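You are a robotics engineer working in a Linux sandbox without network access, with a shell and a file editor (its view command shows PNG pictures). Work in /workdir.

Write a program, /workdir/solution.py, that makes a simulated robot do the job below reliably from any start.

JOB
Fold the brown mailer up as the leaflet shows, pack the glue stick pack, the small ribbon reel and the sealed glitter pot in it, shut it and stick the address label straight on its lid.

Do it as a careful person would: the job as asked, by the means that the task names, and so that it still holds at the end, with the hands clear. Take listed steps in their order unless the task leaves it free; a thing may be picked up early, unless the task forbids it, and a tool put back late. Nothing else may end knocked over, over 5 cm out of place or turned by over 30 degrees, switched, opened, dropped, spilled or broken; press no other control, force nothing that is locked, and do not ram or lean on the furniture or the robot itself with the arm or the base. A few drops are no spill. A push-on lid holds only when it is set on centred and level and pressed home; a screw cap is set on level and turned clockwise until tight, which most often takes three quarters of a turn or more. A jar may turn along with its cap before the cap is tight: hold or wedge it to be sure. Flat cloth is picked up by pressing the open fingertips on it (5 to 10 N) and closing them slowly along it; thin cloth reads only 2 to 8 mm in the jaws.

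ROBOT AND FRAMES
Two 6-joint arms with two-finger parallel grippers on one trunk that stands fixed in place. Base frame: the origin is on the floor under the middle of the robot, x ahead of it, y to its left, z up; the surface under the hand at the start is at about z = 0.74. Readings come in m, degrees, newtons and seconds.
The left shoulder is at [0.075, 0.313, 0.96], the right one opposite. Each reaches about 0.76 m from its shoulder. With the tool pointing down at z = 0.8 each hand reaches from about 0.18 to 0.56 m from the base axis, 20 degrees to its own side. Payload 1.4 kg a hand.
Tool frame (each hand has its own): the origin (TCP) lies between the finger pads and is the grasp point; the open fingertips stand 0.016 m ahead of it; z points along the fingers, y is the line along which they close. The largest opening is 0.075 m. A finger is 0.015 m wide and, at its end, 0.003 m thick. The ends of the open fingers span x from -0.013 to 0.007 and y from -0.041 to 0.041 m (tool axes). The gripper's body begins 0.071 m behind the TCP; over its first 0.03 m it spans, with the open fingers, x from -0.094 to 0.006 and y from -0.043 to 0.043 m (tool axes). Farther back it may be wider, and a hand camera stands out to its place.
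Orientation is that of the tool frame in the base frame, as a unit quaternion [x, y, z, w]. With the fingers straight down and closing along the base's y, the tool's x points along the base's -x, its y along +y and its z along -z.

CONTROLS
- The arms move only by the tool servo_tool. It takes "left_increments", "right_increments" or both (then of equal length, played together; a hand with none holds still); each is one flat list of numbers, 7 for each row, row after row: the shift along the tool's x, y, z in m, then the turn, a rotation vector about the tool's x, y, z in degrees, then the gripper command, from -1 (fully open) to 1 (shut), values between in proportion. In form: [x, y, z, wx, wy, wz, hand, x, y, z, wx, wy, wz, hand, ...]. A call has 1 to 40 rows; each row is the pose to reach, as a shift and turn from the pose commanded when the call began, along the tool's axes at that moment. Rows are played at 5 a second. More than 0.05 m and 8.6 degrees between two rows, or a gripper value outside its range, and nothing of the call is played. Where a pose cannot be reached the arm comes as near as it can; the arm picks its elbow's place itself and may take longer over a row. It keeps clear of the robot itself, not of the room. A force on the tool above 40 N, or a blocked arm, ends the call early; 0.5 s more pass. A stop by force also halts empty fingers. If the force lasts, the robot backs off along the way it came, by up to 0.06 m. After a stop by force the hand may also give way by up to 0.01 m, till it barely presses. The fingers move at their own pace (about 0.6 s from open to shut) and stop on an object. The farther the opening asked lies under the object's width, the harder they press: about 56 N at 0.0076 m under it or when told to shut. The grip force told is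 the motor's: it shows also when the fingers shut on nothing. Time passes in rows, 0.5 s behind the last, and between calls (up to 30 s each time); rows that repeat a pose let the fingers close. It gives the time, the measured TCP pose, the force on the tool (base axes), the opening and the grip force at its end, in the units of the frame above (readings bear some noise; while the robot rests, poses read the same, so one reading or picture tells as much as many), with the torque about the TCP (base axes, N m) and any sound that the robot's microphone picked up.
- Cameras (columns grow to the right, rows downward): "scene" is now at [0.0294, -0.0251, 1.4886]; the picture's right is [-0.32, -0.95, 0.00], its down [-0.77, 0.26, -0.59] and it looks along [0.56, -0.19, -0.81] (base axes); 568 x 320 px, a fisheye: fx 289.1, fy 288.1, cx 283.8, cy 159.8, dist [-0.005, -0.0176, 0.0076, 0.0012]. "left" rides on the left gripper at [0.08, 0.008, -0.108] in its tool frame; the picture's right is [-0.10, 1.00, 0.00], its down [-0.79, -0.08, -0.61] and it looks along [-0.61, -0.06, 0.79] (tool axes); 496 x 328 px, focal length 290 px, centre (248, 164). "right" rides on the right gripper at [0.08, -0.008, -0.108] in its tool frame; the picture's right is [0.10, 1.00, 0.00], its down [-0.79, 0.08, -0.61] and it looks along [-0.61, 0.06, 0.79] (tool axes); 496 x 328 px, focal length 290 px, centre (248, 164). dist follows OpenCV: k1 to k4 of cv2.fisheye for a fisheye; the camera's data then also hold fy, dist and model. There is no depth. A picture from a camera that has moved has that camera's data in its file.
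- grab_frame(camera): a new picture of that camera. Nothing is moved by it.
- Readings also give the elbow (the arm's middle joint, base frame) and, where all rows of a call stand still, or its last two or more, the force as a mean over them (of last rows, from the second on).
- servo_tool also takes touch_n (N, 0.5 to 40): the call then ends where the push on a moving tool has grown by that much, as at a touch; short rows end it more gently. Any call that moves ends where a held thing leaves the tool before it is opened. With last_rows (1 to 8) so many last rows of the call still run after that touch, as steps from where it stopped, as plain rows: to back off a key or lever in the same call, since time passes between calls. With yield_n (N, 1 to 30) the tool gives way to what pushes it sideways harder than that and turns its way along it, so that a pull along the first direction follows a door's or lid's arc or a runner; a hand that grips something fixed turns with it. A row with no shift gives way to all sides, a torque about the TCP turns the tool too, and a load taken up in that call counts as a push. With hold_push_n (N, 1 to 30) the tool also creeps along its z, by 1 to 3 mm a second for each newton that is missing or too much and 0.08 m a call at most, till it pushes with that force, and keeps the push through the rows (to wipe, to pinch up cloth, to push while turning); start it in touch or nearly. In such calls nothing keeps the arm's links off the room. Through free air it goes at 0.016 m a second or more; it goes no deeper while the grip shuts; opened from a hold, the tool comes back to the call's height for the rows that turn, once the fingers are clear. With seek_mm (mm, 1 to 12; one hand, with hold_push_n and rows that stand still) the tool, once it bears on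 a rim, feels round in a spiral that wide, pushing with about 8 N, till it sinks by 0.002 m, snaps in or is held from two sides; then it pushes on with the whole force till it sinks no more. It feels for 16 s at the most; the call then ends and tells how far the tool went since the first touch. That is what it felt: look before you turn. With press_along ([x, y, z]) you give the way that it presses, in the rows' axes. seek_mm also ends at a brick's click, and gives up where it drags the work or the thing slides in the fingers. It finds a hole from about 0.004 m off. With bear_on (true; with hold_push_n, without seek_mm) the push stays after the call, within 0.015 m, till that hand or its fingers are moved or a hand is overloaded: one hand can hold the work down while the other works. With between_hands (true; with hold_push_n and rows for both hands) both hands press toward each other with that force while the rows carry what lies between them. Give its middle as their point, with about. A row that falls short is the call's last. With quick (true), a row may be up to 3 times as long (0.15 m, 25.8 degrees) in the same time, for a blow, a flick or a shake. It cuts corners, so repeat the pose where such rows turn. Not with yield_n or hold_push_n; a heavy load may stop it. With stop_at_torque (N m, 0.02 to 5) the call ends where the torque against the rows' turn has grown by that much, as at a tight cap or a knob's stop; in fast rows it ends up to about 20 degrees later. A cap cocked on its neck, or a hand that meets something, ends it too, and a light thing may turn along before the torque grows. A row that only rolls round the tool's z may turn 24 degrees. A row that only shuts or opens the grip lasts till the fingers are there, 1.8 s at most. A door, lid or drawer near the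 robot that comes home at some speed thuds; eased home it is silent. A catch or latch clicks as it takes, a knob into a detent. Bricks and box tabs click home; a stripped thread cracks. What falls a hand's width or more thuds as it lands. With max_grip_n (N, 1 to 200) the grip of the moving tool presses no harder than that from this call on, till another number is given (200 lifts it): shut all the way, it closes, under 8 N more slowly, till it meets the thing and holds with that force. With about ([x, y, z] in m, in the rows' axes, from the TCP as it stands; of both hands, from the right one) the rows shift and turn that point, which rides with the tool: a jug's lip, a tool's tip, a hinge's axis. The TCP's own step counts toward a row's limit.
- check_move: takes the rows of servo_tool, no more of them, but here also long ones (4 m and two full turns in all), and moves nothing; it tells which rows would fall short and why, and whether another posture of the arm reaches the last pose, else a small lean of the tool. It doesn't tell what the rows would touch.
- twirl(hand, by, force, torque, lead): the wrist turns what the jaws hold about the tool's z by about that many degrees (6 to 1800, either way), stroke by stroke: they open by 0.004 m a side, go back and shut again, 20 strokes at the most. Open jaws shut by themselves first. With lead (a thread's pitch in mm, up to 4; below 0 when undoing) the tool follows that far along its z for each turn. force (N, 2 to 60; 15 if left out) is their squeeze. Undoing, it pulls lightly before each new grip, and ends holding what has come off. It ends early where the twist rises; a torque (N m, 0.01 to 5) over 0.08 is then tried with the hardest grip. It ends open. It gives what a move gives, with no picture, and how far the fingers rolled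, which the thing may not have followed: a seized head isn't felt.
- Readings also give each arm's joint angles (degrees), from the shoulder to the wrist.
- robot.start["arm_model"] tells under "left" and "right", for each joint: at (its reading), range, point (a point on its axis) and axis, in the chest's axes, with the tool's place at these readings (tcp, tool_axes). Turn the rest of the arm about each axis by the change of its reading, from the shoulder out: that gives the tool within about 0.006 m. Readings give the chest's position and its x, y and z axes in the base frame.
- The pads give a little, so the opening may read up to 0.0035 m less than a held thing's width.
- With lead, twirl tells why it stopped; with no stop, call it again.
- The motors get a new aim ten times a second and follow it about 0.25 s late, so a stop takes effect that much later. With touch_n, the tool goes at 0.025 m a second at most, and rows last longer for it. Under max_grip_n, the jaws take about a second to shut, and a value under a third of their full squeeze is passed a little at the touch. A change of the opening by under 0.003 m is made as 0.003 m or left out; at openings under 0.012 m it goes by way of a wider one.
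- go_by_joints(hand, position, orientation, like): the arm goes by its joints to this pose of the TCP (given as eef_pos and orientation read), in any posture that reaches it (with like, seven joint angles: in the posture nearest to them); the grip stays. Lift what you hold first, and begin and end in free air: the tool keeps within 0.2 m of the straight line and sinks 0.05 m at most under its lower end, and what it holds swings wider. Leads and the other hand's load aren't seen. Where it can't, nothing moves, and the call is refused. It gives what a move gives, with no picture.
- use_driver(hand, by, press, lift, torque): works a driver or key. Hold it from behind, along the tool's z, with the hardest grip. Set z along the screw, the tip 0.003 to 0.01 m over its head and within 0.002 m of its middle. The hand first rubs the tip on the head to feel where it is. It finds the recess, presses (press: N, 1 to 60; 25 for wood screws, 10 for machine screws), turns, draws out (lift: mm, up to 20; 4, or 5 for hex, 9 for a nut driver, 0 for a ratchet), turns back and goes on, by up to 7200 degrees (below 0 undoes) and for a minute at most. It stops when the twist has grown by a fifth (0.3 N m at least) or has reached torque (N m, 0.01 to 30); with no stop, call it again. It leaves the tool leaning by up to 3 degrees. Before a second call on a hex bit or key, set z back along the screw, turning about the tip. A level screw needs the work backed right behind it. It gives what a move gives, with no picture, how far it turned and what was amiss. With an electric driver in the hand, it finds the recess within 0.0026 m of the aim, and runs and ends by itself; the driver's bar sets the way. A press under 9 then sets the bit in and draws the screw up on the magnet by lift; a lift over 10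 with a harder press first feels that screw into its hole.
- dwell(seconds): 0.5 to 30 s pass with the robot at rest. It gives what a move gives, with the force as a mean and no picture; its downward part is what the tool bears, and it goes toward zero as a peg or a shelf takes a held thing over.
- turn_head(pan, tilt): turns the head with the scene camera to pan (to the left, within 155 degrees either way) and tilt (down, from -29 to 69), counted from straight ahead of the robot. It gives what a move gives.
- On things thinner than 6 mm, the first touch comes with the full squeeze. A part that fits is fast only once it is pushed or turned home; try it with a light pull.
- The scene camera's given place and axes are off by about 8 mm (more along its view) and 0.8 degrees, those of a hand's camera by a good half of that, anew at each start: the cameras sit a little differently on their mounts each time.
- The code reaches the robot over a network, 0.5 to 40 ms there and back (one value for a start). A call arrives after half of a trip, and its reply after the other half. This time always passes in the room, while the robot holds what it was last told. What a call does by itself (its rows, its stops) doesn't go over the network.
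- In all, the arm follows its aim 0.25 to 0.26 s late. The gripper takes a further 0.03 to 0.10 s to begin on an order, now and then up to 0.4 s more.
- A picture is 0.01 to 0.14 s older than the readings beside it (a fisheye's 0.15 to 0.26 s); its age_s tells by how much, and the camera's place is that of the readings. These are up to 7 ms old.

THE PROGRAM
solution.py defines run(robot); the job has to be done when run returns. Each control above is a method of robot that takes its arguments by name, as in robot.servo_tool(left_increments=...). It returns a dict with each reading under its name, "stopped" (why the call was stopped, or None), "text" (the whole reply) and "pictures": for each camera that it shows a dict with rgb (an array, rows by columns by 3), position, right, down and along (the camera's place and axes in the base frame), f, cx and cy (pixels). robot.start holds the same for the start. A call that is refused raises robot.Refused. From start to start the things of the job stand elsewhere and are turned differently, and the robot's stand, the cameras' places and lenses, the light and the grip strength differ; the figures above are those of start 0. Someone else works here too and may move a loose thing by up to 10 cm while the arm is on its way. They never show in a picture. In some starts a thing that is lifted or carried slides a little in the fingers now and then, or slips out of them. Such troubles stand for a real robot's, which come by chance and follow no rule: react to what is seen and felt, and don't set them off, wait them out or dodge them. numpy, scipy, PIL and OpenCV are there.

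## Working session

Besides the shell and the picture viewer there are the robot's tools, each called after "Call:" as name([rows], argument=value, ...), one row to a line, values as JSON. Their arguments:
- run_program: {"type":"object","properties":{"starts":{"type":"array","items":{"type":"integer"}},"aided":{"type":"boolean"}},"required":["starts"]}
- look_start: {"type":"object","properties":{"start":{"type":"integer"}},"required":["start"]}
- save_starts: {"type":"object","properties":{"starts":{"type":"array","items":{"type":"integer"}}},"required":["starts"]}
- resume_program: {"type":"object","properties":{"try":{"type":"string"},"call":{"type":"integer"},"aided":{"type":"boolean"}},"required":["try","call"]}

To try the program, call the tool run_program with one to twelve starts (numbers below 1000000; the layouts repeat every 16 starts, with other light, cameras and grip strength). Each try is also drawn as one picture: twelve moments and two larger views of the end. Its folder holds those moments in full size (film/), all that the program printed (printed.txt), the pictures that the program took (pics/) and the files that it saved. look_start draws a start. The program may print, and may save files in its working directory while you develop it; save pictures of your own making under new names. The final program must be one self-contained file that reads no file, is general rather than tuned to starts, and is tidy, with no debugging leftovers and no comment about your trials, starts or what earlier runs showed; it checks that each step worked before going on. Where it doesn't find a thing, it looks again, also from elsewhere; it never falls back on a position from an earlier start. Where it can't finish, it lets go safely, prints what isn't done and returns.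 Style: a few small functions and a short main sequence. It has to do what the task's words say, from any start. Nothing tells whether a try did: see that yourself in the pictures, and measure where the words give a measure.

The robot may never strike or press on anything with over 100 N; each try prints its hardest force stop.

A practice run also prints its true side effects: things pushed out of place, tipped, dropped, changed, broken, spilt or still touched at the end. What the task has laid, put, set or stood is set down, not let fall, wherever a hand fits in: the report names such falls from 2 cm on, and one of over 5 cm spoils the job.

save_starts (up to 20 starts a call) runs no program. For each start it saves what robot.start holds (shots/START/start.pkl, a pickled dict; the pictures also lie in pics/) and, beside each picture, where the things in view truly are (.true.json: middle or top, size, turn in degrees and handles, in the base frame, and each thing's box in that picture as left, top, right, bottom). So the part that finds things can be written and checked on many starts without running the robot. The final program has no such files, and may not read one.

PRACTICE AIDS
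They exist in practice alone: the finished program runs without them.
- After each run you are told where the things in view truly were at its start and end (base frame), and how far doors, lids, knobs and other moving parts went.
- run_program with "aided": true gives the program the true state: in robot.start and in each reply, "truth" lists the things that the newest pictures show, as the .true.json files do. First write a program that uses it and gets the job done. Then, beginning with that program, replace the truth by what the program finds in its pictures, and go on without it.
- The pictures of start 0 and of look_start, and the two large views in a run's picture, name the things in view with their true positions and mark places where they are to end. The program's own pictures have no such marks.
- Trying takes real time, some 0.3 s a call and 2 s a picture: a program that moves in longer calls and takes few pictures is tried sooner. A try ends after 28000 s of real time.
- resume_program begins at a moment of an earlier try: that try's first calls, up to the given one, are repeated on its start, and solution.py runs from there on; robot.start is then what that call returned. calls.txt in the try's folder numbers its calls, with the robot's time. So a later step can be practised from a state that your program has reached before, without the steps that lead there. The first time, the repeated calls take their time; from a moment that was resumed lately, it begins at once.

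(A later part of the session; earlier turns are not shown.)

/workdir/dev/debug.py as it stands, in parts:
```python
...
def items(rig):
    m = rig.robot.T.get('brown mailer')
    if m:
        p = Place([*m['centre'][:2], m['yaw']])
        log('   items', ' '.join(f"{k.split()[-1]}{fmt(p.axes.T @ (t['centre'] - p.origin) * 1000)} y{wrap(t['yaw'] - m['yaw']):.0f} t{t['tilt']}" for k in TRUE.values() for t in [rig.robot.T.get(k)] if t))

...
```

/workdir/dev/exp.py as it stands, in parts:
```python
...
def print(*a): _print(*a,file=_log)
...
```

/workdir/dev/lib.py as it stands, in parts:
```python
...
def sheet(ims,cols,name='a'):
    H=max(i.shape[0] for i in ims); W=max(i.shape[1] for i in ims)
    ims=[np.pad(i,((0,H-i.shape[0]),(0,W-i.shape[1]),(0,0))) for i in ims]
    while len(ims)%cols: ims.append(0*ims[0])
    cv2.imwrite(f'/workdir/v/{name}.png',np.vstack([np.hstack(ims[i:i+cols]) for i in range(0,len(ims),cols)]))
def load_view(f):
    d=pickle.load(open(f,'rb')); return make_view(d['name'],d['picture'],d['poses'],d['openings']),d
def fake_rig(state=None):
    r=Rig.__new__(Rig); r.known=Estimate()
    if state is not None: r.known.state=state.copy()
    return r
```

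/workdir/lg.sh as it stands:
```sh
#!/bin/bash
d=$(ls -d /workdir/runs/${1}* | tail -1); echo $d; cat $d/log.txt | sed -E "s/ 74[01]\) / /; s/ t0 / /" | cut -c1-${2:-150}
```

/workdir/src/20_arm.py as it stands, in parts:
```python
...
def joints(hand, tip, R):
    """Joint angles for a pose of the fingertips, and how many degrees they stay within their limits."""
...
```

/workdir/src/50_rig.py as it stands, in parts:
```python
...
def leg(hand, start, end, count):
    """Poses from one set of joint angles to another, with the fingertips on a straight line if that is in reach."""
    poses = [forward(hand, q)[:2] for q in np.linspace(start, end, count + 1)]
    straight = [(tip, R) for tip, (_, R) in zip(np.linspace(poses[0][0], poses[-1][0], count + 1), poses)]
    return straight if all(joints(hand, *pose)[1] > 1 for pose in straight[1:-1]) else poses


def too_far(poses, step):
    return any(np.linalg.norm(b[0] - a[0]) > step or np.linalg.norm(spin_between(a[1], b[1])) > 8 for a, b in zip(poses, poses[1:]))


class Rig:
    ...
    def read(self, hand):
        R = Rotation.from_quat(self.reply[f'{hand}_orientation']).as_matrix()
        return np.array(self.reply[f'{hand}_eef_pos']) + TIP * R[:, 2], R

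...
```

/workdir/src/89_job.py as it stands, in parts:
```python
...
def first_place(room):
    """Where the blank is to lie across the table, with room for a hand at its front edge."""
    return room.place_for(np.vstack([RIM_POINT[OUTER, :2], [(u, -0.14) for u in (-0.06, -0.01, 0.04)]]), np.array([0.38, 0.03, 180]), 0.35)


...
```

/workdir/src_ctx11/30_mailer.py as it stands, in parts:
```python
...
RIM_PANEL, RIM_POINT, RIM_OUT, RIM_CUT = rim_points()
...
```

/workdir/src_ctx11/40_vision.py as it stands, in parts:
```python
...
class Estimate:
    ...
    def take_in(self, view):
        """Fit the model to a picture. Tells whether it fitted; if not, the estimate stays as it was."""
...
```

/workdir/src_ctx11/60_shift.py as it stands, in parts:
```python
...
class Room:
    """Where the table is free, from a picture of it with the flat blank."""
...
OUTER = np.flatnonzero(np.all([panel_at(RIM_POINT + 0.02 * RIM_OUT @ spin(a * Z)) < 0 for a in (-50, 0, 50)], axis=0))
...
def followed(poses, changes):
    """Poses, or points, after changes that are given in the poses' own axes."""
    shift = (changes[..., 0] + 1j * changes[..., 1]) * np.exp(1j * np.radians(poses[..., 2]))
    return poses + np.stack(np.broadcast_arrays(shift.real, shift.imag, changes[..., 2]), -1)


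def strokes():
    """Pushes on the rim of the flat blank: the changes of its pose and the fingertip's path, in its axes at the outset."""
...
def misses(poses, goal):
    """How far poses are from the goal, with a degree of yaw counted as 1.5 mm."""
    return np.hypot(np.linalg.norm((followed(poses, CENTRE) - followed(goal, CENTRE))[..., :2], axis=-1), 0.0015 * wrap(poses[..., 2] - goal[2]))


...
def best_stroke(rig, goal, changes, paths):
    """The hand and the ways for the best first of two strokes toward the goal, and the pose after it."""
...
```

```bash
cd /workdir && ./lg.sh 097_start5 150 | sed -n '/== s0/,$p' | grep -v come_down | head -90
```

```text
== s0: call 30, t=0 s, real 102 s
-- 0 starting the walls
32 turn_flat_blank: r(-143 -80 3) e(1 0 4) F(1 3 2) w0 | (433 -63 133 
33 turn_flat_blank: r(-131 -84 4) e(3 -3 1) F(-3 0 0) w0 | (370 -23 742) 156 
34 let_go: r(-135 -81 62) e(-1 -1 1) F(0 -1 -2) w0 | (369 -23 742) 156 
36   look scene ok n237 0.92  (361 -22 156)  | (369 -23 742) 156 
38 turn_flat_blank: r(-182 59 2) e(1 2 4) F(2 1 4) w0 | (369 -23 742) 156 
39 turn_flat_blank: r(-184 38 5) e(-2 -9 3) F(4 3 1) w0 | (370 -17 742) 159 
40 let_go: r(-185 45 60) e(-3 -1 -1) F(-2 -0 -1) w0 | (370 -17 742) 159 
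42   look scene ok n237 0.92  (362 -16 159)  | (370 -17 742) 159 
44 turn_flat_blank: r(-183 56 2) e(0 -1 4) F(1 1 5) w0 | (370 -17 742) 159 
45 turn_flat_blank: r(-182 41 3) e(0 -5 1) F(1 2 2) w0 | (366 -4 742) 166 
46 let_go: r(-184 46 59) e(-1 -1 -2) F(2 2 -0) w0 | (366 -4 742) 166 
48   look scene ok n237 0.90  (358 -3 166)  | (366 -4 742) 166 
50 turn_flat_blank: l(-97 -117 0) e(-0 0 2) F(3 0 2) w0 | (366 -4 742) 166 
51 turn_flat_blank: l(-98 -106 1) e(-1 1 1) F(-1 -0 -0) w0 | (364 -19 742) 162 
52 let_go: l(-97 -109 59) e(-1 -2 -2) F(-2 1 -0) w0 | (364 -23 742) 160 
54   look scene ok n237 0.91  (356 -22 161)  | (364 -23 742) 160 
56 turn_flat_blank: r(-45 269 1) e(0 1 4) F(0 -1 7) w0 | (364 -23 742) 160 
57 turn_flat_blank: r(-57 250 2) e(-12 -8 1) F(1 1 0) w0 | (367 -1 742) 164 
58 let_go: r(-45 258 60) e(0 -0 -0) F(0 1 -0) w0 | (367 -1 742) 164 
60   look scene ok n237 0.90  (359 -1 164)  | (367 -1 742) 164 
62 turn_flat_blank: l(-95 -112 -0) e(0 0 2) F(2 -1 2) w0 | (367 -1 742) 164 
63 turn_flat_blank: l(-98 -99 0) e(-3 3 0) F(2 -1 2) w0 | (363 -22 742) 158 
64 let_go: l(-97 -107 59) e(-2 -4 -2) F(-1 1 -1) w0 | (363 -22 742) 158 
66   look scene ok n237 0.90  (355 -22 158)  | (363 -22 742) 158 
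68 turn_flat_blank: r(-45 268 1) e(-0 -0 4) F(2 -1 7) w0 | (363 -22 742) 158 
69 turn_flat_blank: r(-56 249 3) e(-11 -9 2) F(1 3 -1) w0 | (367 0 742) 163 
70 let_go: r(-44 258 62) e(1 -1 2) F(-1 -1 -2) w0 | (367 0 742) 163 
72   look scene ok n237 0.91  (359 1 163)  | (367 0 742) 163 
74 turn_flat_blank: l(-77 -122 0) e(1 -1 3) F(0 0 2) w0 | (367 0 742) 163 
75 turn_flat_blank: l(-81 -106 0) e(-3 5 -0) F(1 -1 0) w0 | (363 -20 742) 157 
76 let_go: l(-80 -112 60) e(-2 -1 -0) F(-4 1 -1) w0 | (363 -20 742) 157 
78   look scene ok n237 0.90  (356 -19 157)  | (363 -20 742) 157 
80 turn_flat_blank: r(-43 271 1) e(2 3 4) F(2 1 8) w0 | (363 -20 742) 157 
81 turn_flat_blank: r(-55 249 2) e(-10 -9 1) F(2 3 1) w0 | (367 3 742) 161 
82 let_go: r(-45 258 59) e(-0 -0 -1) F(-0 -0 -1) w0 | (367 3 742) 162 
84   look scene ok n237 0.91  (360 3 162)  | (367 3 742) 162 
86 turn_flat_blank: l(-77 -121 0) e(1 -1 3) F(2 1 3) w0 | (367 3 742) 162 
87 turn_flat_blank: l(-82 -105 -0) e(-4 6 -0) F(4 -2 2) w0 | (360 -20 742) 156 
88 let_go: l(-81 -112 60) e(-3 -2 -1) F(-0 2 -0) w0 | (360 -20 742) 156 
90   look scene ok n237 0.88  (352 -20 156)  | (360 -20 742) 156 
92 turn_flat_blank: r(-44 269 1) e(1 1 4) F(3 0 10) w0 | (360 -20 742) 156 
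93 turn_flat_blank: r(-25 283 1) e(20 24 1) F(4 6 7) w0 | (360 -20 742) 156 
94 let_go: r(-50 259 59) e(-5 1 -1) F(-1 -1 -0) w0 | (360 -20 742) 156 
96   look scene ok n237 0.88  (352 -19 156)  | (360 -20 742) 156 
98 turn_flat_blank: r(-42 271 1) e(3 3 4) F(4 -1 9) w0 | (360 -20 742) 156 
99 turn_flat_blank: r(-56 249 3) e(-11 -9 2) F(1 -0 0) w0 | (366 3 742) 160 
100 let_go: r(-45 258 62) e(-0 -0 2) F(1 1 -0) w0 | (366 3 742) 160 
102   look scene ok n237 0.91  (358 3 161)  | (366 3 742) 160 
   TROUBLE the blank could not be turned
106   look scene ok n237 0.91  (358 3 161)  | (366 3 742) 160 
106   look left ok n176 0.96 dtip(-0 1 -0) (358 3 161)  | (366 3 742) 160 
106   look right ok n148 0.93 dtip(-0 -1 -0) (358 3 161)  | (366 3 742) 160 
106 SURVEY back -0>-0/0 front -0>-0/-0 cpu1.0
108 turn_flat_blank: l(-77 -121 0) e(1 -0 3) F(3 -1 3) w0 | (366 3 742) 160 
109 turn_flat_blank: l(-81 -102 1) e(-3 9 0) F(1 -0 1) w0 | (358 -22 742) 154 
110 let_go: l(-80 -112 62) e(-2 -1 2) F(-1 -1 -0) w0 | (358 -22 742) 154 
112   look scene ok n237 0.88  (351 -21 154)  | (358 -22 742) 154 
114 turn_flat_blank: r(-43 268 1) e(2 0 4) F(2 1 9) w0 | (358 -22 742) 154 
115 turn_flat_blank: r(-25 279 1) e(20 21 1) F(5 5 6) w0 | (358 -22 742) 154 
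116 let_go: r(-45 261 59) e(-0 3 -1) F(-0 1 -0) w0 | (358 -22 742) 154 
118   look scene ok n237 0.88  (351 -20 154)  | (358 -22 742) 154 
120 turn_flat_blank: r(-45 269 1) e(-0 0 4) F(2 1 9) w0 | (358 -22 742) 154 
121 turn_flat_blank: r(-57 248 1) e(-11 -10 1) F(1 2 2) w0 | (364 1 742) 159 
122 let_go: r(-47 258 60) e(-2 0 0) F(-2 -1 -1) w0 | (364 1 742) 159 
124   look scene ok n237 0.92  (356 2 159)  | (364 1 742) 159 
126 turn_flat_blank: l(-78 -122 0) e(0 -2 3) F(3 0 2) w0 | (364 1 742) 159 
127 turn_flat_blank: l(-79 -108 0) e(-1 3 -0) F(4 -3 3) w0 | (356 -18 742) 154 
128 let_go: l(-79 -114 59) e(-1 -3 -1) F(-4 0 -1) w0 | (356 -18 742) 154 
130   look scene ok n237 0.87  (349 -17 154)  | (356 -18 742) 154 
132 turn_flat_blank: r(-45 270 1) e(0 1 4) F(2 -1 9) w0 | (356 -18 742) 154 
133 turn_flat_blank: r(-58 249 4) e(-13 -9 3) F(2 0 1) w0 | (361 5 742) 159 
134 let_go: r(-47 259 60) e(-2 1 -0) F(1 -0 -1) w0 | (361 5 742) 159 
136   look scene ok n237 0.90  (354 5 159)  | (361 5 742) 159 
138 turn_flat_blank: l(-77 -121 0) e(0 -0 3) F(2 1 1) w0 | (361 5 742) 159 
139 turn_flat_blank: l(-80 -105 0) e(-2 6 -0) F(5 -1 1) w0 | (352 -17 742) 153 
140 let_go: l(-80 -113 62) e(-2 -2 2) F(3 -1 -0) w0 | (352 -17 742) 153 
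142   look scene ok n237 0.82  (344 -16 154)  | (352 -17 742) 153 
144 turn_flat_blank: r(-45 269 1) e(1 1 4) F(1 2 8) w0 | (352 -17 742) 153 
145 turn_flat_blank: r(-53 249 2) e(-8 -9 1) F(1 2 1) w0 | (358 5 742) 158 
146 let_go: r(-45 257 60) e(0 -1 0) F(0 1 -2) w0 | (358 5 742) 158 
148   look scene ok n237 0.88  (351 6 158)  | (358 5 742) 158 
150 turn_flat_blank: l(-77 -120 0) e(0 0 3) F(1 -0 3) w0 | (358 5 742) 158 
151 turn_flat_blank: l(-81 -103 0) e(-3 8 0) F(1 -1 1) w0 | (349 -17 742) 152 
152 let_go: l(-79 -112 60) e(-1 -1 -1) F(0 -0 -1) w0 | (349 -17 742) 152 
154   look scene ok n237 0.79  (341 -16 152)  | (349 -17 742) 152 
156 turn_flat_blank: r(-43 271 1) e(3 3 4) F(3 1 10) w0 | (349 -17 742) 152 
157 turn_flat_blank: r(-52 252 2) e(-7 -6 1) F(1 1 2) w0 | (355 4 742) 156 
158 let_go: r(-44 258 60) e(1 0 0) F(0 -0 -1) w0 | (356 5 742) 157 
```

View /workdir/runs/097_start5/film.png

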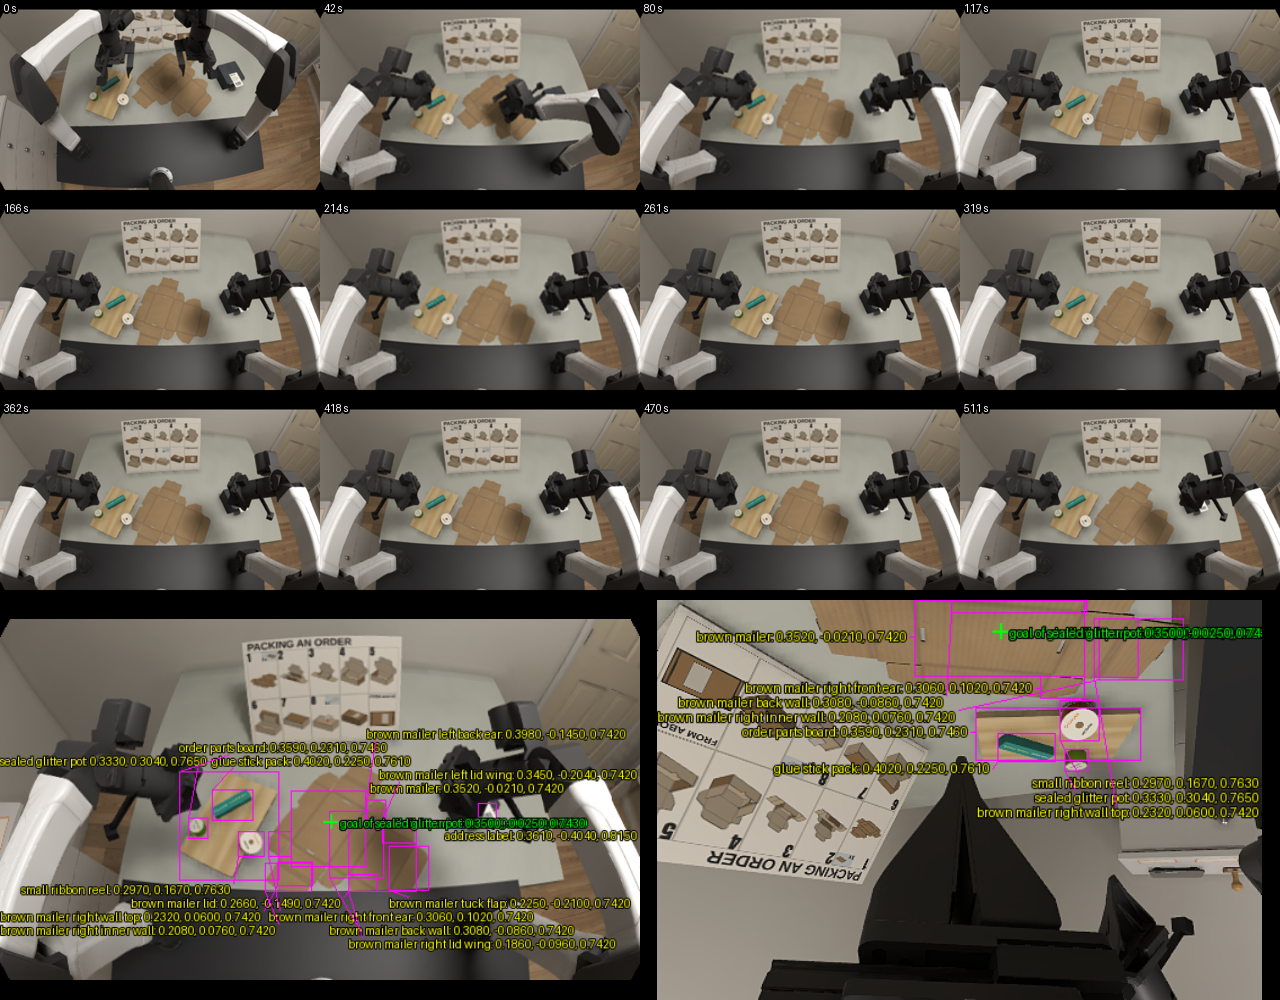

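```bash
cd /workdir && cat dev/lib.py; sed -n 1,60p dev/dry2.py; ls runs/097_start5 | head -30
```

```text
import glob,pickle,time,sys
for f in sorted(glob.glob('/workdir/src/[1-8]*.py')): exec(open(f).read())
np.set_printoptions(precision=2,suppress=True,linewidth=220)
def read_pose(r,h):
    R=Rotation.from_quat(r[h+'_orientation']).as_matrix(); return np.array(r[h+'_eef_pos'])+TIP*R[:,2],R
def view_of(s):
    r=s['read']; return make_view(s['cam'],s['pic'],{h:read_pose(r,h) for h in SIDE},{h:r[h+'_grip_width'] for h in SIDE})
def overlay(state,view,sc=1,gamma=0.7):
    im=np.clip(255*(view.picture['rgb'][...,::-1]/255.)**gamma,0,255).astype(np.uint8)
    im=cv2.resize(im,None,fx=sc,fy=sc,interpolation=cv2.INTER_CUBIC)
    px=visible_edges(state,view).pixels; f=support(state,view)
    for p,k in zip(px,f): cv2.circle(im,tuple(int(round((v+.5)*sc-.5)) for v in p),1,(0,255,0) if k>0.4 else (0,0,255),-1)
    return im
def sheet(ims,cols,name='a'):
    H=max(i.shape[0] for i in ims); W=max(i.shape[1] for i in ims)
    ims=[np.pad(i,((0,H-i.shape[0]),(0,W-i.shape[1]),(0,0))) for i in ims]
    while len(ims)%cols: ims.append(0*ims[0])
    cv2.imwrite(f'/workdir/v/{name}.png',np.vstack([np.hstack(ims[i:i+cols]) for i in range(0,len(ims),cols)]))
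def load_view(f):
    d=pickle.load(open(f,'rb')); return make_view(d['name'],d['picture'],d['poses'],d['openings']),d
def fake_rig(state=None):
    r=Rig.__new__(Rig); r.known=Estimate()
    if state is not None: r.known.state=state.copy()
    return r
"""Dry run: adaptation angles, arm-arm margins and clearance from the layout's things."""
exec(open('/workdir/dev/dry.py').read().split("if __name__")[0])
L=pickle.load(open('/workdir/dev/layouts.pkl','rb'))
def room_of(s):
    fs=sorted(glob.glob(f'/workdir/runs/*_start{s}/mark_s0.pkl'))
    if fs:
        d=pickle.load(open(fs[-1],'rb')); v=load_view(sorted(glob.glob(fs[-1][:-11]+'view*'))[0])[0]; return Room(d['state'],v),d['state']
    r=pickle.load(open(f'/workdir/shots/{s}/start.pkl','rb')); v=view_of(dict(read=r,cam='scene',pic=r['pictures']['scene'])); k=Estimate(); m=L[s]['brown mailer']
    k.reset(POSE,[*m['centre'][:2],m['yaw']],(.01,.01,3)); k.take_in(v); return Room(k.state,v),k.state
def report(rig,rec,room=None,layout=None):
    adapt={}; arm={}; hit={}
    for step,who,hands,a,b,ang,pose in rec:
        key=('L' if 'left' in step else 'R' if 'right' in step else '')+who
        rig.known.state[POSE]=pose; c=dict(b)
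        for h in hands:
            try: c[h]=rig.adapted(h,b[h]); adapt[key+':'+h[0]]=max(adapt.get(key+':'+h[0],0),np.linalg.norm(spin_between(b[h].R,c[h].R)))
            except Trouble: adapt[key+':'+h[0]]=99
            if room is not None and 'pack' not in step and 'label' not in step:
                for t in .33,.66,1:
                    B=hand_balls(a[h].tip+(b[h].tip-a[h].tip)*t,a[h].R@spin(spin_between(a[h].R,c[h].R)*t),b[h].opening); up=B[:,2]-TABLE
                    g=np.hypot(room.clearance(B),np.maximum(0,up-np.where(B[:,1]<pose[1],0.075,0.012)))-B[:,3]
                    if g.min()<0.012: k=key+':'+h[0]+('F' if B[g.argmin(),1]<pose[1] else 'B'); hit[k]=min(hit.get(k,1),g.min())
                    for n in 'glue stick pack','small ribbon reel','sealed glitter pot':
                        it=L[layout][n]; d=Place([*it['centre'][:2],it['yaw']]); q=(B[:,:3]-d.origin)@d.axes
                        flat=np.hypot(*np.maximum(0,np.abs(q[:,:2])-np.array(it['size'][:2])/2).T) if 'pack' in n else np.maximum(0,np.hypot(*q[:,:2].T)-it['size'][0]/2)
                        g=np.hypot(flat,np.maximum(0,B[:,2]-it['foot_top_z'][1]))-B[:,3]
                        if g.min()<0.012: k=key+':'+h[0]+n.split()[-1]; hit[k]=min(hit.get(k,1),g.min())
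        if np.linalg.norm(c['left'].tip-c['right'].tip)<0.35:
            C={h:forward(h,rig.command(h,w)[0]) for h,w in c.items()}; Bc={h:arm_balls(h,*C[h][:2],0.) for h in c}
            g=min(1000*np.linalg.norm(C['left'][3][4]-C['right'][3][4])-155,1000*min(np.min(np.linalg.norm(Bc[p][-12:,None,:3]-Bc[q][None,18:,:3],axis=2)-Bc[q][None,18:,3]) for p,q in (('left','right'),('right','left')))-75)
            arm[key]=min(arm.get(key,99),g)
    print('  adapt',' '.join(f'{k}={v:.0f}' for k,v in adapt.items() if v>3),'| arm',' '.join(f'{k}={v:.0f}' for k,v in arm.items() if v<0),'| hit',' '.join(f'{k}={1000*v:.0f}' for k,v in hit.items() if v<0.006))
if __name__=='__main__':
    if sys.argv[1]=='grid':
        for spec in sys.argv[2:]:
            x,y,x1,y1=map(float,spec.split(',')); print(spec); report(*dry(x,y,(x1,y1,178)))
    else:
        for s in map(int,sys.argv[1:]):
            room,state=room_of(s); g1,g2=first_place(room),second_place(room); print(s,g1[:2],g2[:2]); report(*dry(*g2[:2],g1,(L[s%16]['address label']['centre'],L[s%16]['address label']['yaw'])),room,s%16)
calls.txt
film
film.png
log.txt
mark_s0.pkl
pics
printed.txt
solution.py
survey0030.pkl
survey0106.pkl
survey0182.pkl
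view0004.pkl
view0006.pkl
view0008.pkl
view0010.pkl
view0012.pkl
view0014.pkl
view0017.pkl
view0019.pkl
view0021.pkl
view0023.pkl
view0025.pkl
view0028.pkl
view0029.pkl
view0030.pkl
view0036.pkl
view0042.pkl
view0048.pkl
view0054.pkl
view0060.pkl
```

```bash
cd /workdir && cat > dev/x1.py <<'E'
exec(open('/workdir/dev/lib.py').read())
run=sys.argv[1]
d=pickle.load(open(f'/workdir/runs/{run}/mark_s0.pkl','rb'))
room=Room.__new__(Room); vars(room).update(d['room'])
rig=fake_rig(d['state']); rig.room=room
goal=first_place(room); print('goal',goal,'edge',room.edge,'start',rig.known.pose)
def draw(poses,paths=()):
    im=np.uint8(np.clip(128+room.distance*3000,0,255)); im=cv2.resize(cv2.cvtColor(im,cv2.COLOR_GRAY2BGR),None,fx=3,fy=3)
    px=lambda p: np.int32((p[...,:2]-room.CORNER)/room.CELL*3)[...,::-1]
    for pose,c in zip(poses,[(0,0,255),(0,160,0),(255,0,0),(0,160,255)]):
        for p in px(followed(pose,RIM_POINT[OUTER]*[1,1,0])): cv2.circle(im,tuple(map(int,p)),1,c,-1)
    for path in paths: cv2.polylines(im,[px(path)],False,(255,0,255),2)
    return im[::-1,::-1][150:540,200:750]
ch,pa=strokes(); ims=[]
for f in sys.argv[2:]:
    st=pickle.load(open(f'/workdir/runs/{run}/view{int(f):04d}.pkl','rb'))
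    rig.known.state=st['state'].copy(); v=load_view(f'/workdir/runs/{run}/view{int(f):04d}.pkl')[0]; rig.known.covariance=st['covariance']; rig.known.take_in(v)
    h,ways,end=best_stroke(rig,goal,ch,pa); print(f,rig.known.pose,misses(rig.known.pose,goal),h,end,misses(end,goal))
    ims.append(draw([rig.known.pose,goal,end],[np.array([w.tip for w in ways])]))
sheet(ims,2)
E
python3 dev/x1.py 097_start5 30 36 42 48 54 60
```

```text
goal [  0.35  -0.03 180.  ] edge 0.188 start [  0.42  -0.06 133.23]
30 [  0.42  -0.06 133.32] 0.07938606272806831 right [  0.37  -0.02 159.17] 0.035322879078461794
36 [  0.36  -0.02 155.73] 0.041568825128945705 right [  0.36  -0.01 161.35] 0.03728583709156144
42 [  0.36  -0.02 159.24] 0.038889081311733895 right [  0.36  -0.01 164.86] 0.03693988352650949
48 [  0.36  -0.   166.5 ] 0.038948367746099125 left [  0.36  -0.02 161.45] 0.03554504890339016
54 [  0.36  -0.02 160.59] 0.035133819418514116 right [  0.36  -0.01 165.19] 0.03640987239189235
60 [  0.36  -0.   164.47] 0.043327189390110724 left [  0.36  -0.01 159.43] 0.04011874431250768
```

View /workdir/v/a.png

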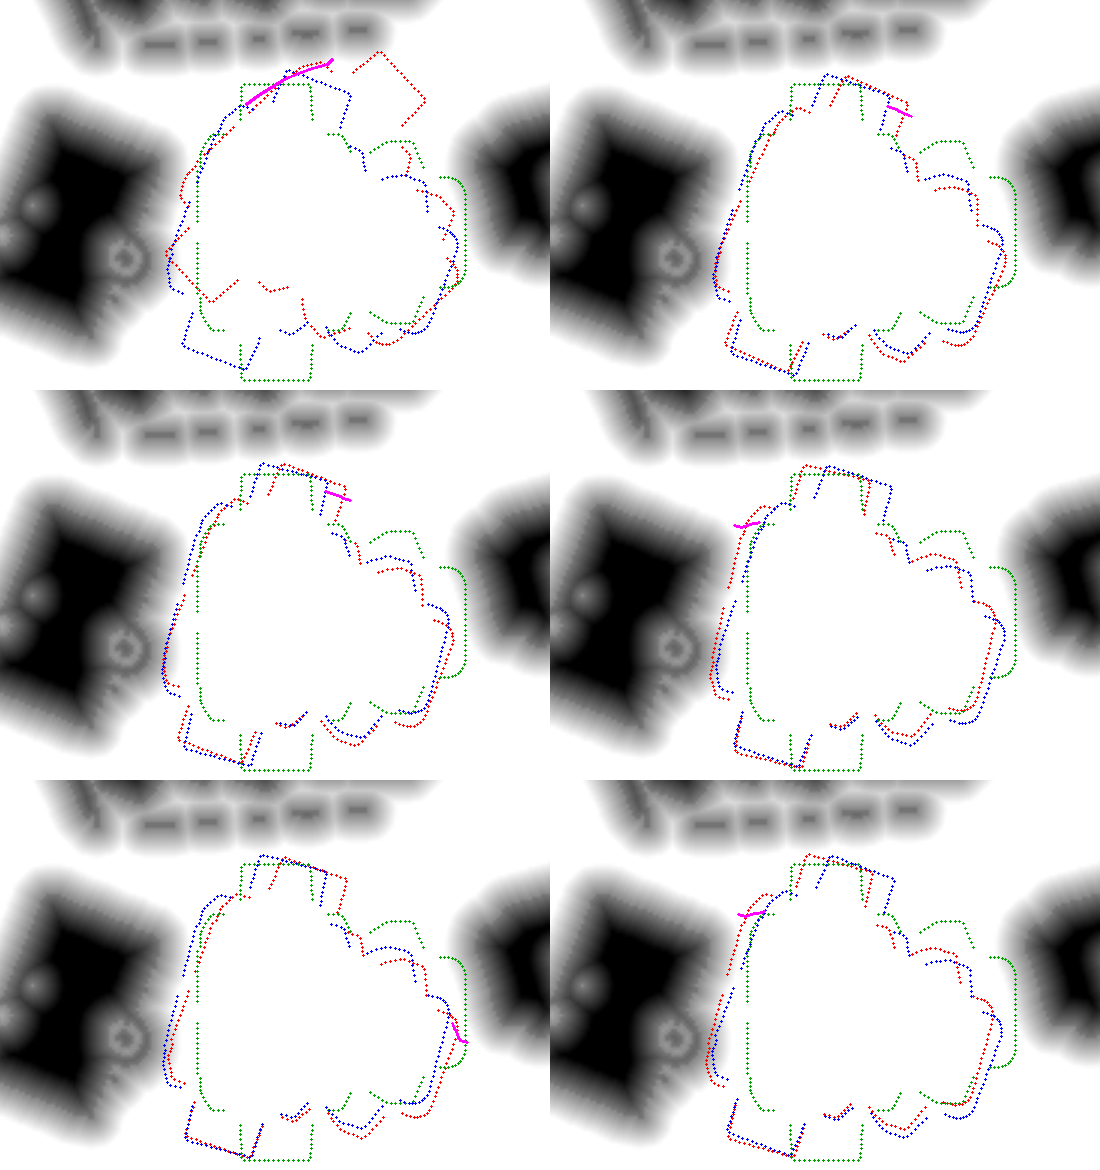

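```bash
cd /workdir && ./lg.sh 097_start10 190 | sed -n '/== s14/,$p' | grep -v "look" | head -50; ./lg.sh 097_start3 190 | sed -n '/== s17/,$p' | grep -v " look" | head -60
```

```text
== s14: call 358, t=0 s, real 1644 s
   items pack(3 28 12) y-179 reel(-251 -207 20) y132 t20 pot(-303 -53 25) y-50 t0 label(375 -113 75) y-20 t0
-- 14 packing the ribbon reel
360   spot scene ribbon reel: (214 182 762) y-90.0 f0.97 | (218 183 760) y42 t20
361 watch: l(-279 -212 103) e(1 1 3) F(0 1 0) w75 | (425 -68 -90 
362   spot left ribbon reel: (209 181 761) y-180.0 f0.91 | (218 183 760) y42 t20
   >> left hand out of reach, approached as far as the arm can: row 2 (row 2: the arm would meet the robot's body; short by 0.03 m and 6.0 degrees)
   !! a move ended early: out of reach {'left': [-11, -17, -17]}
363 pick: l(-275 -216 76) e(-24 -4 72) F(0 -0 -1) w75 | (425 -68 -90 
   TROUBLE a move ended early: out of reach
364 grip l(-275 -216 76) F(-1 -2 0) w75.0/0N | (425 -68 -90 
365 retreat: l(-303 -213 151) e(1 1 0) F(1 -1 -1) w75 | (425 -68 -90 
369 SURVEY lid -37>-37/-38 flap 54>54/56 cpu1.3
371   spot scene ribbon reel: (213 183 762) y-180.0 f0.97 | (218 183 760) y42 t20
372 watch: l(-279 -211 102) e(2 2 2) F(1 0 0) w75 | (425 -68 -90 
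373   spot left ribbon reel: (209 183 762) y-180.0 f0.91 | (218 183 760) y42 t20
   >> left hand out of reach, approached as far as the arm can: row 2 (row 2: the arm would meet the robot's body; short by 0.027 m and 6.0 degrees)
   !! a move ended early: out of reach {'left': [-11, -17, -17]}
374 pick: l(-275 -214 74) e(-22 -2 69) F(-1 -1 -0) w75 | (425 -68 -90 
   TROUBLE a move ended early: out of reach
375 grip l(-275 -214 74) F(0 -1 0) w75.0/0N | (425 -68 -90 
376 retreat: l(-304 -211 148) e(0 0 -1) F(1 -0 -2) w75 | (425 -68 -90 
380 SURVEY lid -37>-37/-38 flap 54>54/56 cpu1.3
382   spot scene ribbon reel: (213 181 762) y-180.0 f0.96 | (218 183 760) y42 t20
383 watch: l(-279 -212 101) e(0 1 1) F(-2 -3 -1) w74 | (425 -68 -90 
384   spot left ribbon reel: (209 181 759) y-180.1 f0.91 | (218 183 760) y42 t20
   >> left hand out of reach, approached as far as the arm can: row 2 (row 2: the arm would meet the robot's body; short by 0.022 m and 5.0 degrees)
   !! a move ended early: out of reach {'left': [-11, -17, -17]}
385 pick: l(-273 -214 69) e(-23 -2 65) F(-0 0 -1) w74 | (425 -68 -90 
Traceback (most recent call last):
  File "solution.py", line 1969, in run
    try: test(robot)
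         ~~~~^^^^^^^
  File "solution.py", line 2017, in test
    def test(robot): go(robot)
                     ~~^^^^^^^
  File "solution.py", line 2013, in go
    log('--', k, step.name); carry_out(rig, step); mark(rig, f's{k + 1}')
                             ~~~~~~~~~^^^^^^^^^^^
  File "solution.py", line 1881, in carry_out
    raise Trouble(trouble)
<run_path>.Trouble: a move ended early: out of reach

== s17: call 457, t=0 s, real 2149 s
-- 17 sticking the label on
458 overlook_lid: l(-32 -7 189) e(-2 3 4) F(-1 -4 -1) w0 | (352 -3 -113 
460   spot left label: None | (436 -366 815) y-110 t0
462   spot scene label: (433 -365 815) y-109.2 f0.95 | (436 -366 815) y-110 t0
463 peel_label: r(339 167 123) e(-4 -2 -1) F(1 -1 2) w30 | (352 -3 -113 
464   spot right label: (427 -370 814) y-109.4 f0.95 | (436 -366 815) y-110 t0
465 peel_label: r(316 196 73) e(3 1 0) F(1 -0 -0) w30 | (352 -3 -113 
466 grip r(316 196 78) F(-0 -1 3) w0.3/55N | (352 -3 -113 
467 peel_label: r(311 192 124) e(-2 -3 1) F(2 1 1) w0 | (352 -3 -113 
468 overlook_lid: l(-30 -12 183) e(0 -2 -2) F(0 0 1) w0 | (352 -3 -113 
470 line_up_label: r(26 -7 108) e(2 2 -2) F(1 0 1) w0 | (352 -3 -113 
471   spot left label: (354 -18 838) y-110.9 f0.74 | (358 -21 834) y-109 t38
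472 line_up_label: r(31 -9 110) e(-2 2 -1) F(-1 1 -2) w0 | (352 -3 -113 
473   spot left label: (350 -23 841) y-113.3 f0.67 | (354 -27 835) y-111 t36
474 lay_label: r(35 -26 63) e(1 -0 0) F(0 1 -3) w0 | (352 -3 -113 
475 come_down: l(24 19 69) e(2 1 0) F(-0 -0 1) w0 | (352 -3 -113 
476 press: l(21 16 56) e(-1 -2 -1) F(-0 -2 5) w0 | (352 -3 -113 
   !! a pose is out of reach {'right': [-11, -20, -20]}
476 lay_label: r(35 -26 63) e(-61 10 -13) F(-1 -0 -1) w0 | (352 -3 -113 
   TROUBLE a pose is out of reach
477 retreat: r(46 -28 102) e(11 -3 -21) F(-2 1 -4) w0 | (352 -3 -113 
478 retreat: l(-13 9 129) e(1 -1 1) F(-0 3 -0) w0 | (352 -3 -113 
482 SURVEY lid 95>95/92 cpu1.0
483 overlook_lid: l(-30 -12 186) e(0 -2 1) F(-1 -1 -0) w0 | (352 -3 -113 
485   spot left label: None | (289 -213 983) y56 t90
487   spot scene label: None | (225 -531 924) y-103 t88
490   spot scene label: None | (225 -531 924) y-103 t88
493   spot scene label: None | (225 -531 924) y-103 t88
   TROUBLE the label is not to be seen
494 retreat: l(-60 -31 255) e(2 -0 -1) F(1 0 -1) w0 | (352 -3 -113 
500 SURVEY lid 95>95/92 cpu0.9
501 overlook_lid: l(-31 -8 183) e(-1 2 -2) F(-0 -4 -2) w0 | (352 -3 -113 
503   spot left label: None | (291 -218 978) y29 t86
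505   spot scene label: None | (228 -529 926) y-103 t88
508   spot scene label: None | (228 -529 926) y-104 t88
511   spot scene label: None | (228 -529 926) y-104 t87
Traceback (most recent call last):
  File "solution.py", line 1969, in run
    try: test(robot)
         ~~~~^^^^^^^
  File "solution.py", line 2017, in test
    def test(robot): go(robot)
                     ~~^^^^^^^
  File "solution.py", line 2013, in go
    log('--', k, step.name); carry_out(rig, step); mark(rig, f's{k + 1}')
                             ~~~~~~~~~^^^^^^^^^^^
  File "solution.py", line 1881, in carry_out
    raise Trouble(trouble)
<run_path>.Trouble: the label is not to be seen
```

```bash
cd /workdir && ./lg.sh 097_start4 190 | sed -n '/== s17/,$p' | grep -v " look" | head -40; for s in 0 1 6 7 14 15; do echo "## $s"; ./lg.sh 097_start$s 170 | sed -n '/== s17/,$p' | grep -E "spot|items|grip"; done
```

```text
== s17: call 466, t=0 s, real 2103 s
-- 17 sticking the label on
467 overlook_lid: l(-29 -9 188) e(1 1 3) F(2 2 1) w0 | (417 -18 -84 
469   spot left label: None | (322 -377 815) y-59 t0
471   spot scene label: (322 -380 815) y-59.4 f0.94 | (322 -377 815) y-59 t0
472 peel_label: r(395 -171 136) e(-3 0 0) F(0 0 1) w30 | (417 -18 -84 
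473   spot right label: (314 -381 817) y-59.8 f0.99 | (322 -377 815) y-59 t0
474 peel_label: r(364 -154 76) e(1 0 -1) F(1 -0 1) w30 | (417 -18 -84 
475 grip r(364 -154 89) F(3 -5 5) w0.3/50N | (417 -18 -84 
476 peel_label: r(364 -152 128) e(1 3 1) F(2 1 -2) w0 | (417 -18 -84 
477 overlook_lid: l(-29 -10 185) e(1 0 -0) F(2 3 2) w0 | (417 -18 -84 
479 line_up_label: r(24 -11 110) e(-0 -2 -1) F(1 -1 2) w0 | (417 -18 -84 Rinner=87 Rtop=93
480   spot left label: None | (408 -41 825) y-83 t93
   TROUBLE the label is not in the hand
481 retreat: l(-63 -28 253) e(-1 -1 -1) F(-1 0 -2) w0 | (417 -18 -84 
482 retreat: r(56 -67 152) e(1 1 -5) F(-1 1 -0) w0 | (417 -18 -84 
486 SURVEY lid 96>95/91 cpu1.8
487 overlook_lid: l(-31 -10 185) e(-1 0 -0) F(-0 -1 -0) w0 | (417 -18 -84 
489   spot left label: None | (287 -228 974) y56 t90
491   spot scene label: None | (226 -525 919) y-98 t90
494   spot scene label: None | (226 -525 919) y-98 t90
497   spot scene label: None | (226 -525 919) y-98 t90
   TROUBLE the label is not to be seen
498 retreat: l(-62 -26 256) e(-0 1 0) F(1 -1 -1) w0 | (417 -18 -84 
504 SURVEY lid 95>95/91 cpu0.9
505 overlook_lid: l(-29 -11 184) e(1 -1 -1) F(-1 -2 1) w0 | (417 -18 -84 
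507   spot left label: None | (286 -177 973) y55 t90
509   spot scene label: None | (228 -526 921) y-98 t90
512   spot scene label: None | (228 -526 921) y-98 t90
515   spot scene label: None | (228 -526 921) y-98 t90
Traceback (most recent call last):
  File "solution.py", line 1969, in run
    try: test(robot)
         ~~~~^^^^^^^
  File "solution.py", line 2017, in test
    def test(robot): go(robot)
                     ~~^^^^^^^
  File "solution.py", line 2013, in go
    log('--', k, step.name); carry_out(rig, step); mark(rig, f's{k + 1}')
                             ~~~~~~~~~^^^^^^^^^^^
## 0
430   spot left label: None | (452 -401 815) y-60 t0
432   spot scene label: (459 -402 816) y-58.9 f0.93 | (452 -401 815) y-60 t0
434   spot right label: (456 -401 818) y-59.4 f0.99 | (452 -401 815) y-60 t0
436 grip r(379 2 84) F(-0 -2 2) w0.3/56N | (417 -41 -88 
441   spot left label: (422 -57 833) y-87.9 f0.80 | (420 -61 831) y-89 t45
456   spot left label: (418 -58 796) y-89.1 f0.98 | (417 -62 794) y-89 t3
   items pack(7 35 12) y-180 reel(-23 -7 15) y173 t0 pot(35 -17 16) y-94 t0 label(21 -1 54) y-1 t3
## 1
405   spot left label: None | (339 -434 815) y-111 t0
407   spot scene label: (347 -442 815) y-110.9 f0.96 | (339 -434 815) y-111 t0
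409   spot right label: (338 -449 816) y-111.0 f0.99 | (339 -434 815) y-111 t0
411 grip r(329 -117 85) F(-0 -6 6) w0.3/52N | (419 -107 -88 
416   spot left label: (433 -125 835) y-90.7 f0.84 | (427 -124 829) y-90 t44
418   spot left label: (436 -128 837) y-89.1 f0.84 | (430 -128 831) y-89 t43
433   spot left label: (426 -135 798) y-90.0 f0.97 | (418 -133 794) y-89 t3
   items pack(7 31 12) y175 reel(-26 -9 15) y150 t0 pot(34 -11 16) y-39 t0 label(26 -2 54) y-1 t3
## 6
401   spot left label: None | (319 -298 815) y-94 t0
403   spot scene label: (314 -301 816) y-93.7 f0.96 | (319 -298 815) y-94 t0
405   spot right label: (309 -305 816) y-93.9 f0.97 | (319 -298 815) y-94 t0
407 grip r(309 -155 83) F(0 -2 4) w0.3/54N | (423 13 -85 
412   spot left label: (423 -1 832) y-86.0 f0.83 | (432 -4 826) y-86 t44
414   spot left label: (424 -3 837) y-84.1 f0.86 | (432 -7 832) y-85 t43
416   spot left label: (425 -7 839) y-84.5 f0.84 | (434 -11 834) y-85 t44
431   spot left label: (416 -8 797) y-86.5 f0.96 | (424 -10 794) y-86 t2
   items pack(7 33 12) y177 reel(-24 -11 15) y76 t0 pot(40 -11 16) y-104 t0 label(23 -1 54) y-1 t2
## 7
443   spot left label: None | (410 -413 815) y-74 t0
445   spot scene label: (409 -412 816) y-73.6 f0.93 | (410 -413 815) y-74 t0
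447   spot right label: (407 -415 817) y-74.6 f0.99 | (410 -413 815) y-74 t0
449 grip r(369 -78 85) F(-0 -2 3) w0.3/51N | (411 -50 -82 
454   spot left label: (419 -62 834) y-82.4 f0.82 | (424 -69 830) y-82 t44
456   spot left label: (417 -64 833) y-81.8 f0.82 | (421 -71 829) y-81 t45
471   spot left label: (409 -68 797) y-81.9 f0.98 | (411 -73 794) y-81 t3
   items pack(-0 32 12) y178 reel(-22 -7 15) y56 t0 pot(37 -14 16) y-170 t0 label(23 -3 54) y1 t3
## 14
458   spot left label: None | (352 -329 815) y-85 t0
460   spot scene label: (358 -325 815) y-85.5 f0.98 | (352 -329 815) y-85 t0
462   spot right label: (352 -329 818) y-85.3 f0.96 | (352 -329 815) y-85 t0
464 grip r(343 -73 84) F(5 -6 6) w0.2/58N | (412 0 -92 
469   spot left label: (413 -11 828) y-91.7 f0.83 | (413 -20 824) y-93 t46
471   spot left label: (423 -9 836) y-91.3 f0.84 | (422 -18 833) y-92 t43
486   spot left label: (414 -15 796) y-93.2 f0.99 | (413 -24 794) y-93 t3
   items pack(6 33 12) y177 reel(-21 -7 15) y64 t0 pot(37 -10 16) y-45 t0 label(24 2 54) y-1 t3
## 15
405   spot left label: None | (339 -434 815) y-111 t0
407   spot scene label: (347 -442 815) y-110.9 f0.96 | (339 -434 815) y-111 t0
409   spot right label: (338 -449 816) y-111.0 f0.99 | (339 -434 815) y-111 t0
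411 grip r(329 -117 85) F(-0 -6 6) w0.3/52N | (419 -107 -88 
416   spot left label: (433 -125 835) y-90.7 f0.84 | (427 -124 829) y-90 t44
418   spot left label: (436 -128 837) y-89.1 f0.84 | (430 -128 831) y-89 t43
433   spot left label: (426 -135 798) y-90.0 f0.97 | (418 -133 794) y-89 t3
   items pack(7 31 12) y175 reel(-26 -9 15) y150 t0 pot(34 -11 16) y-39 t0 label(26 -2 54) y-1 t3
```

```bash
cd /workdir && cat dev/w2.py; python3 dev/w2.py 097_start4:473 097_start4:480 097_start4:486 097_start3:471 097_start3:473 097_start0:441
```

```text
exec(open('/workdir/dev/lib.py').read())
ims=[]
for f in sys.argv[1:]:
    s,c=f.split(':'); v,d=load_view(f'/workdir/runs/{s}/view{int(c):04d}.pkl'); ims.append(np.clip(255*(v.picture['rgb'][...,::-1]/255.)**0.8,0,255).astype(np.uint8))
sheet(ims,3)
```

View /workdir/v/a.png

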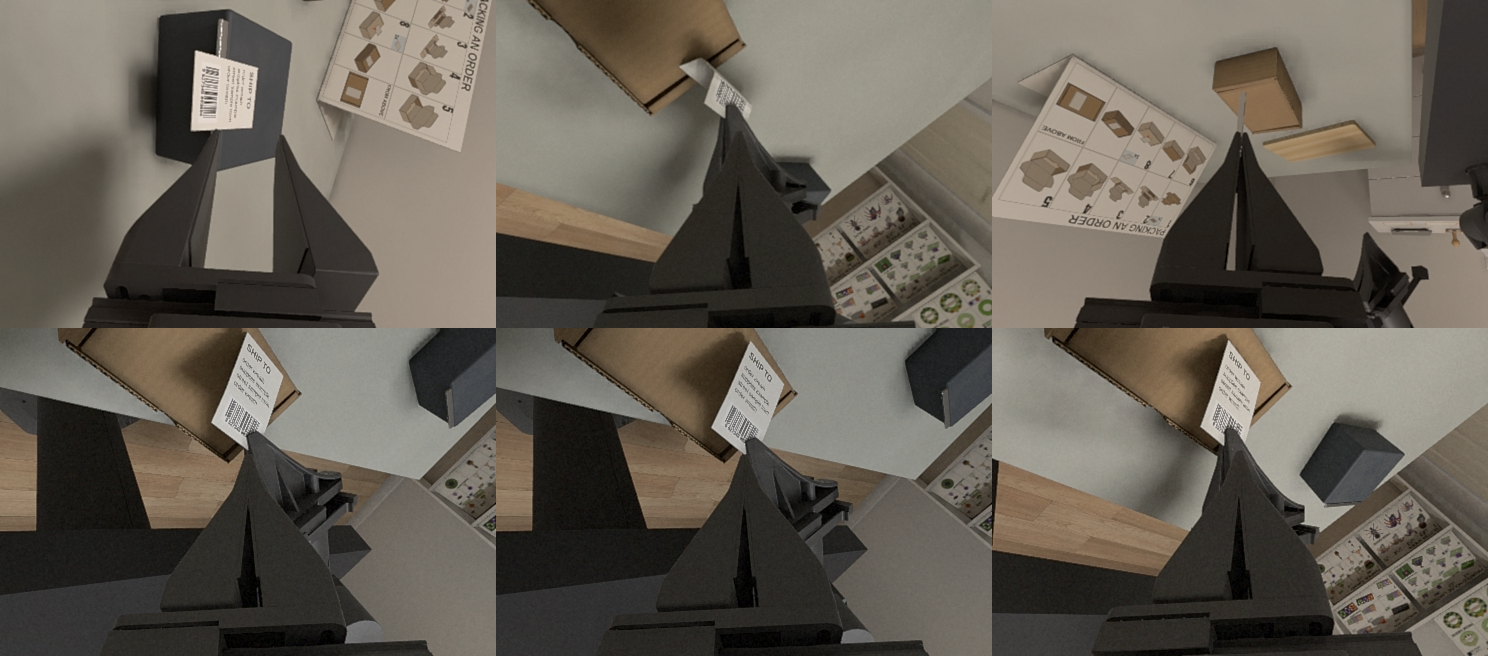

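```bash
cd /workdir && grep -E "^ *(47[5-9])\b" runs/097_start4/calls.txt | cut -c1-300; cat > dev/x2.py <<'E'
exec(open('/workdir/dev/lib.py').read())
v,d=load_view('/workdir/runs/097_start4/view0478.pkl'); v2,d2=load_view('/workdir/runs/097_start4/view0480.pkl')
qa,qb=joints('right',*d['poses']['right']),joints('right',*d2['poses']['right']); print(qa,qb)
count=1
while too_far(leg('right',qa[0],qb[0],count),0.03): count+=1
for tip,R in leg('right',qa[0],qb[0],count): print(tip*1000,R[:,2],joints('right',tip,R)[1])
print({k:(t['centre'],t['yaw']) for k,t in d['truth'].items() if 'mailer' in k or 'lid'==k})
print({k:(t['centre'],t['yaw']) for k,t in d2['truth'].items() if 'mailer' in k or 'lid'==k})
E
python3 dev/x2.py; ./lg.sh 097_start4 190 | sed -n '/== s17/,$p' | grep " look" | cut -c1-70 | head -4
```

```text
475 965.9 s servo_tool
476 967.9 s servo_tool
477 968.6 s servo_tool
478 968.6 s grab_frame
479 972.1 s servo_tool
(array([-53.45,  33.55, 112.43,  63.81,  37.88, -23.41]), np.float64(24.192487213613248)) (array([ 30.15,  16.9 , 149.54, -43.15,  85.12, 104.1 ]), np.float64(13.896997642008571))
[ 297.06 -396.18  857.25] [ 0.45  0.72 -0.53] 24.193085972608372
[ 304.54 -370.34  857.38] [ 0.38  0.7  -0.6 ] 29.7765708279979
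[ 312.03 -344.49  857.52] [ 0.31  0.67 -0.67] 35.37845076578947
[ 319.52 -318.64  857.65] [ 0.27  0.63 -0.73] 40.933348960916646
[ 327.   -292.79  857.78] [ 0.25  0.58 -0.78] 46.42288461244188
[ 334.49 -266.95  857.92] [ 0.25  0.52 -0.82] 45.69552184423651
[ 341.97 -241.1   858.05] [ 0.26  0.47 -0.84] 42.984975836066496
[ 349.46 -215.25  858.18] [ 0.3   0.43 -0.85] 40.389633125993555
[ 356.94 -189.4   858.32] [ 0.34  0.39 -0.85] 37.825763245638626
[ 364.43 -163.56  858.45] [ 0.4   0.37 -0.84] 35.23113361012844
[ 371.92 -137.71  858.58] [ 0.47  0.37 -0.8 ] 32.597927108258006
[ 379.4  -111.86  858.72] [ 0.53  0.38 -0.76] 30.010536683690304
[386.89 -86.01 858.85] [ 0.59  0.41 -0.7 ] 27.685056065652276
[394.37 -60.17 858.98] [ 0.64  0.44 -0.63] 21.317210533274718
[401.86 -34.32 859.12] [ 0.68  0.49 -0.55] 13.896997642008571
468   look left ok n161 0.57 dtip(0 1 -2) (416 -21 -85) front=88~0 bac
478   look left ok n160 0.58 dtip(0 1 -1) (415 -20 -85) front=88~0 bac
486   look scene FAIL n166 0.10  (415 -20 -85) front=88~0 back=89~0 li
486   look left FAIL n200 0.06 dtip(0 0 0) (415 -20 -85) front=88~0 baTraceback (most recent call last):
  File "/workdir/dev/x2.py", line 7, in <module>
    print({k:(t['centre'],t['yaw']) for k,t in d['truth'].items() if 'mailer' in k or 'lid'==k})
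                          ~^^^^^^^
KeyError: 'yaw'
```

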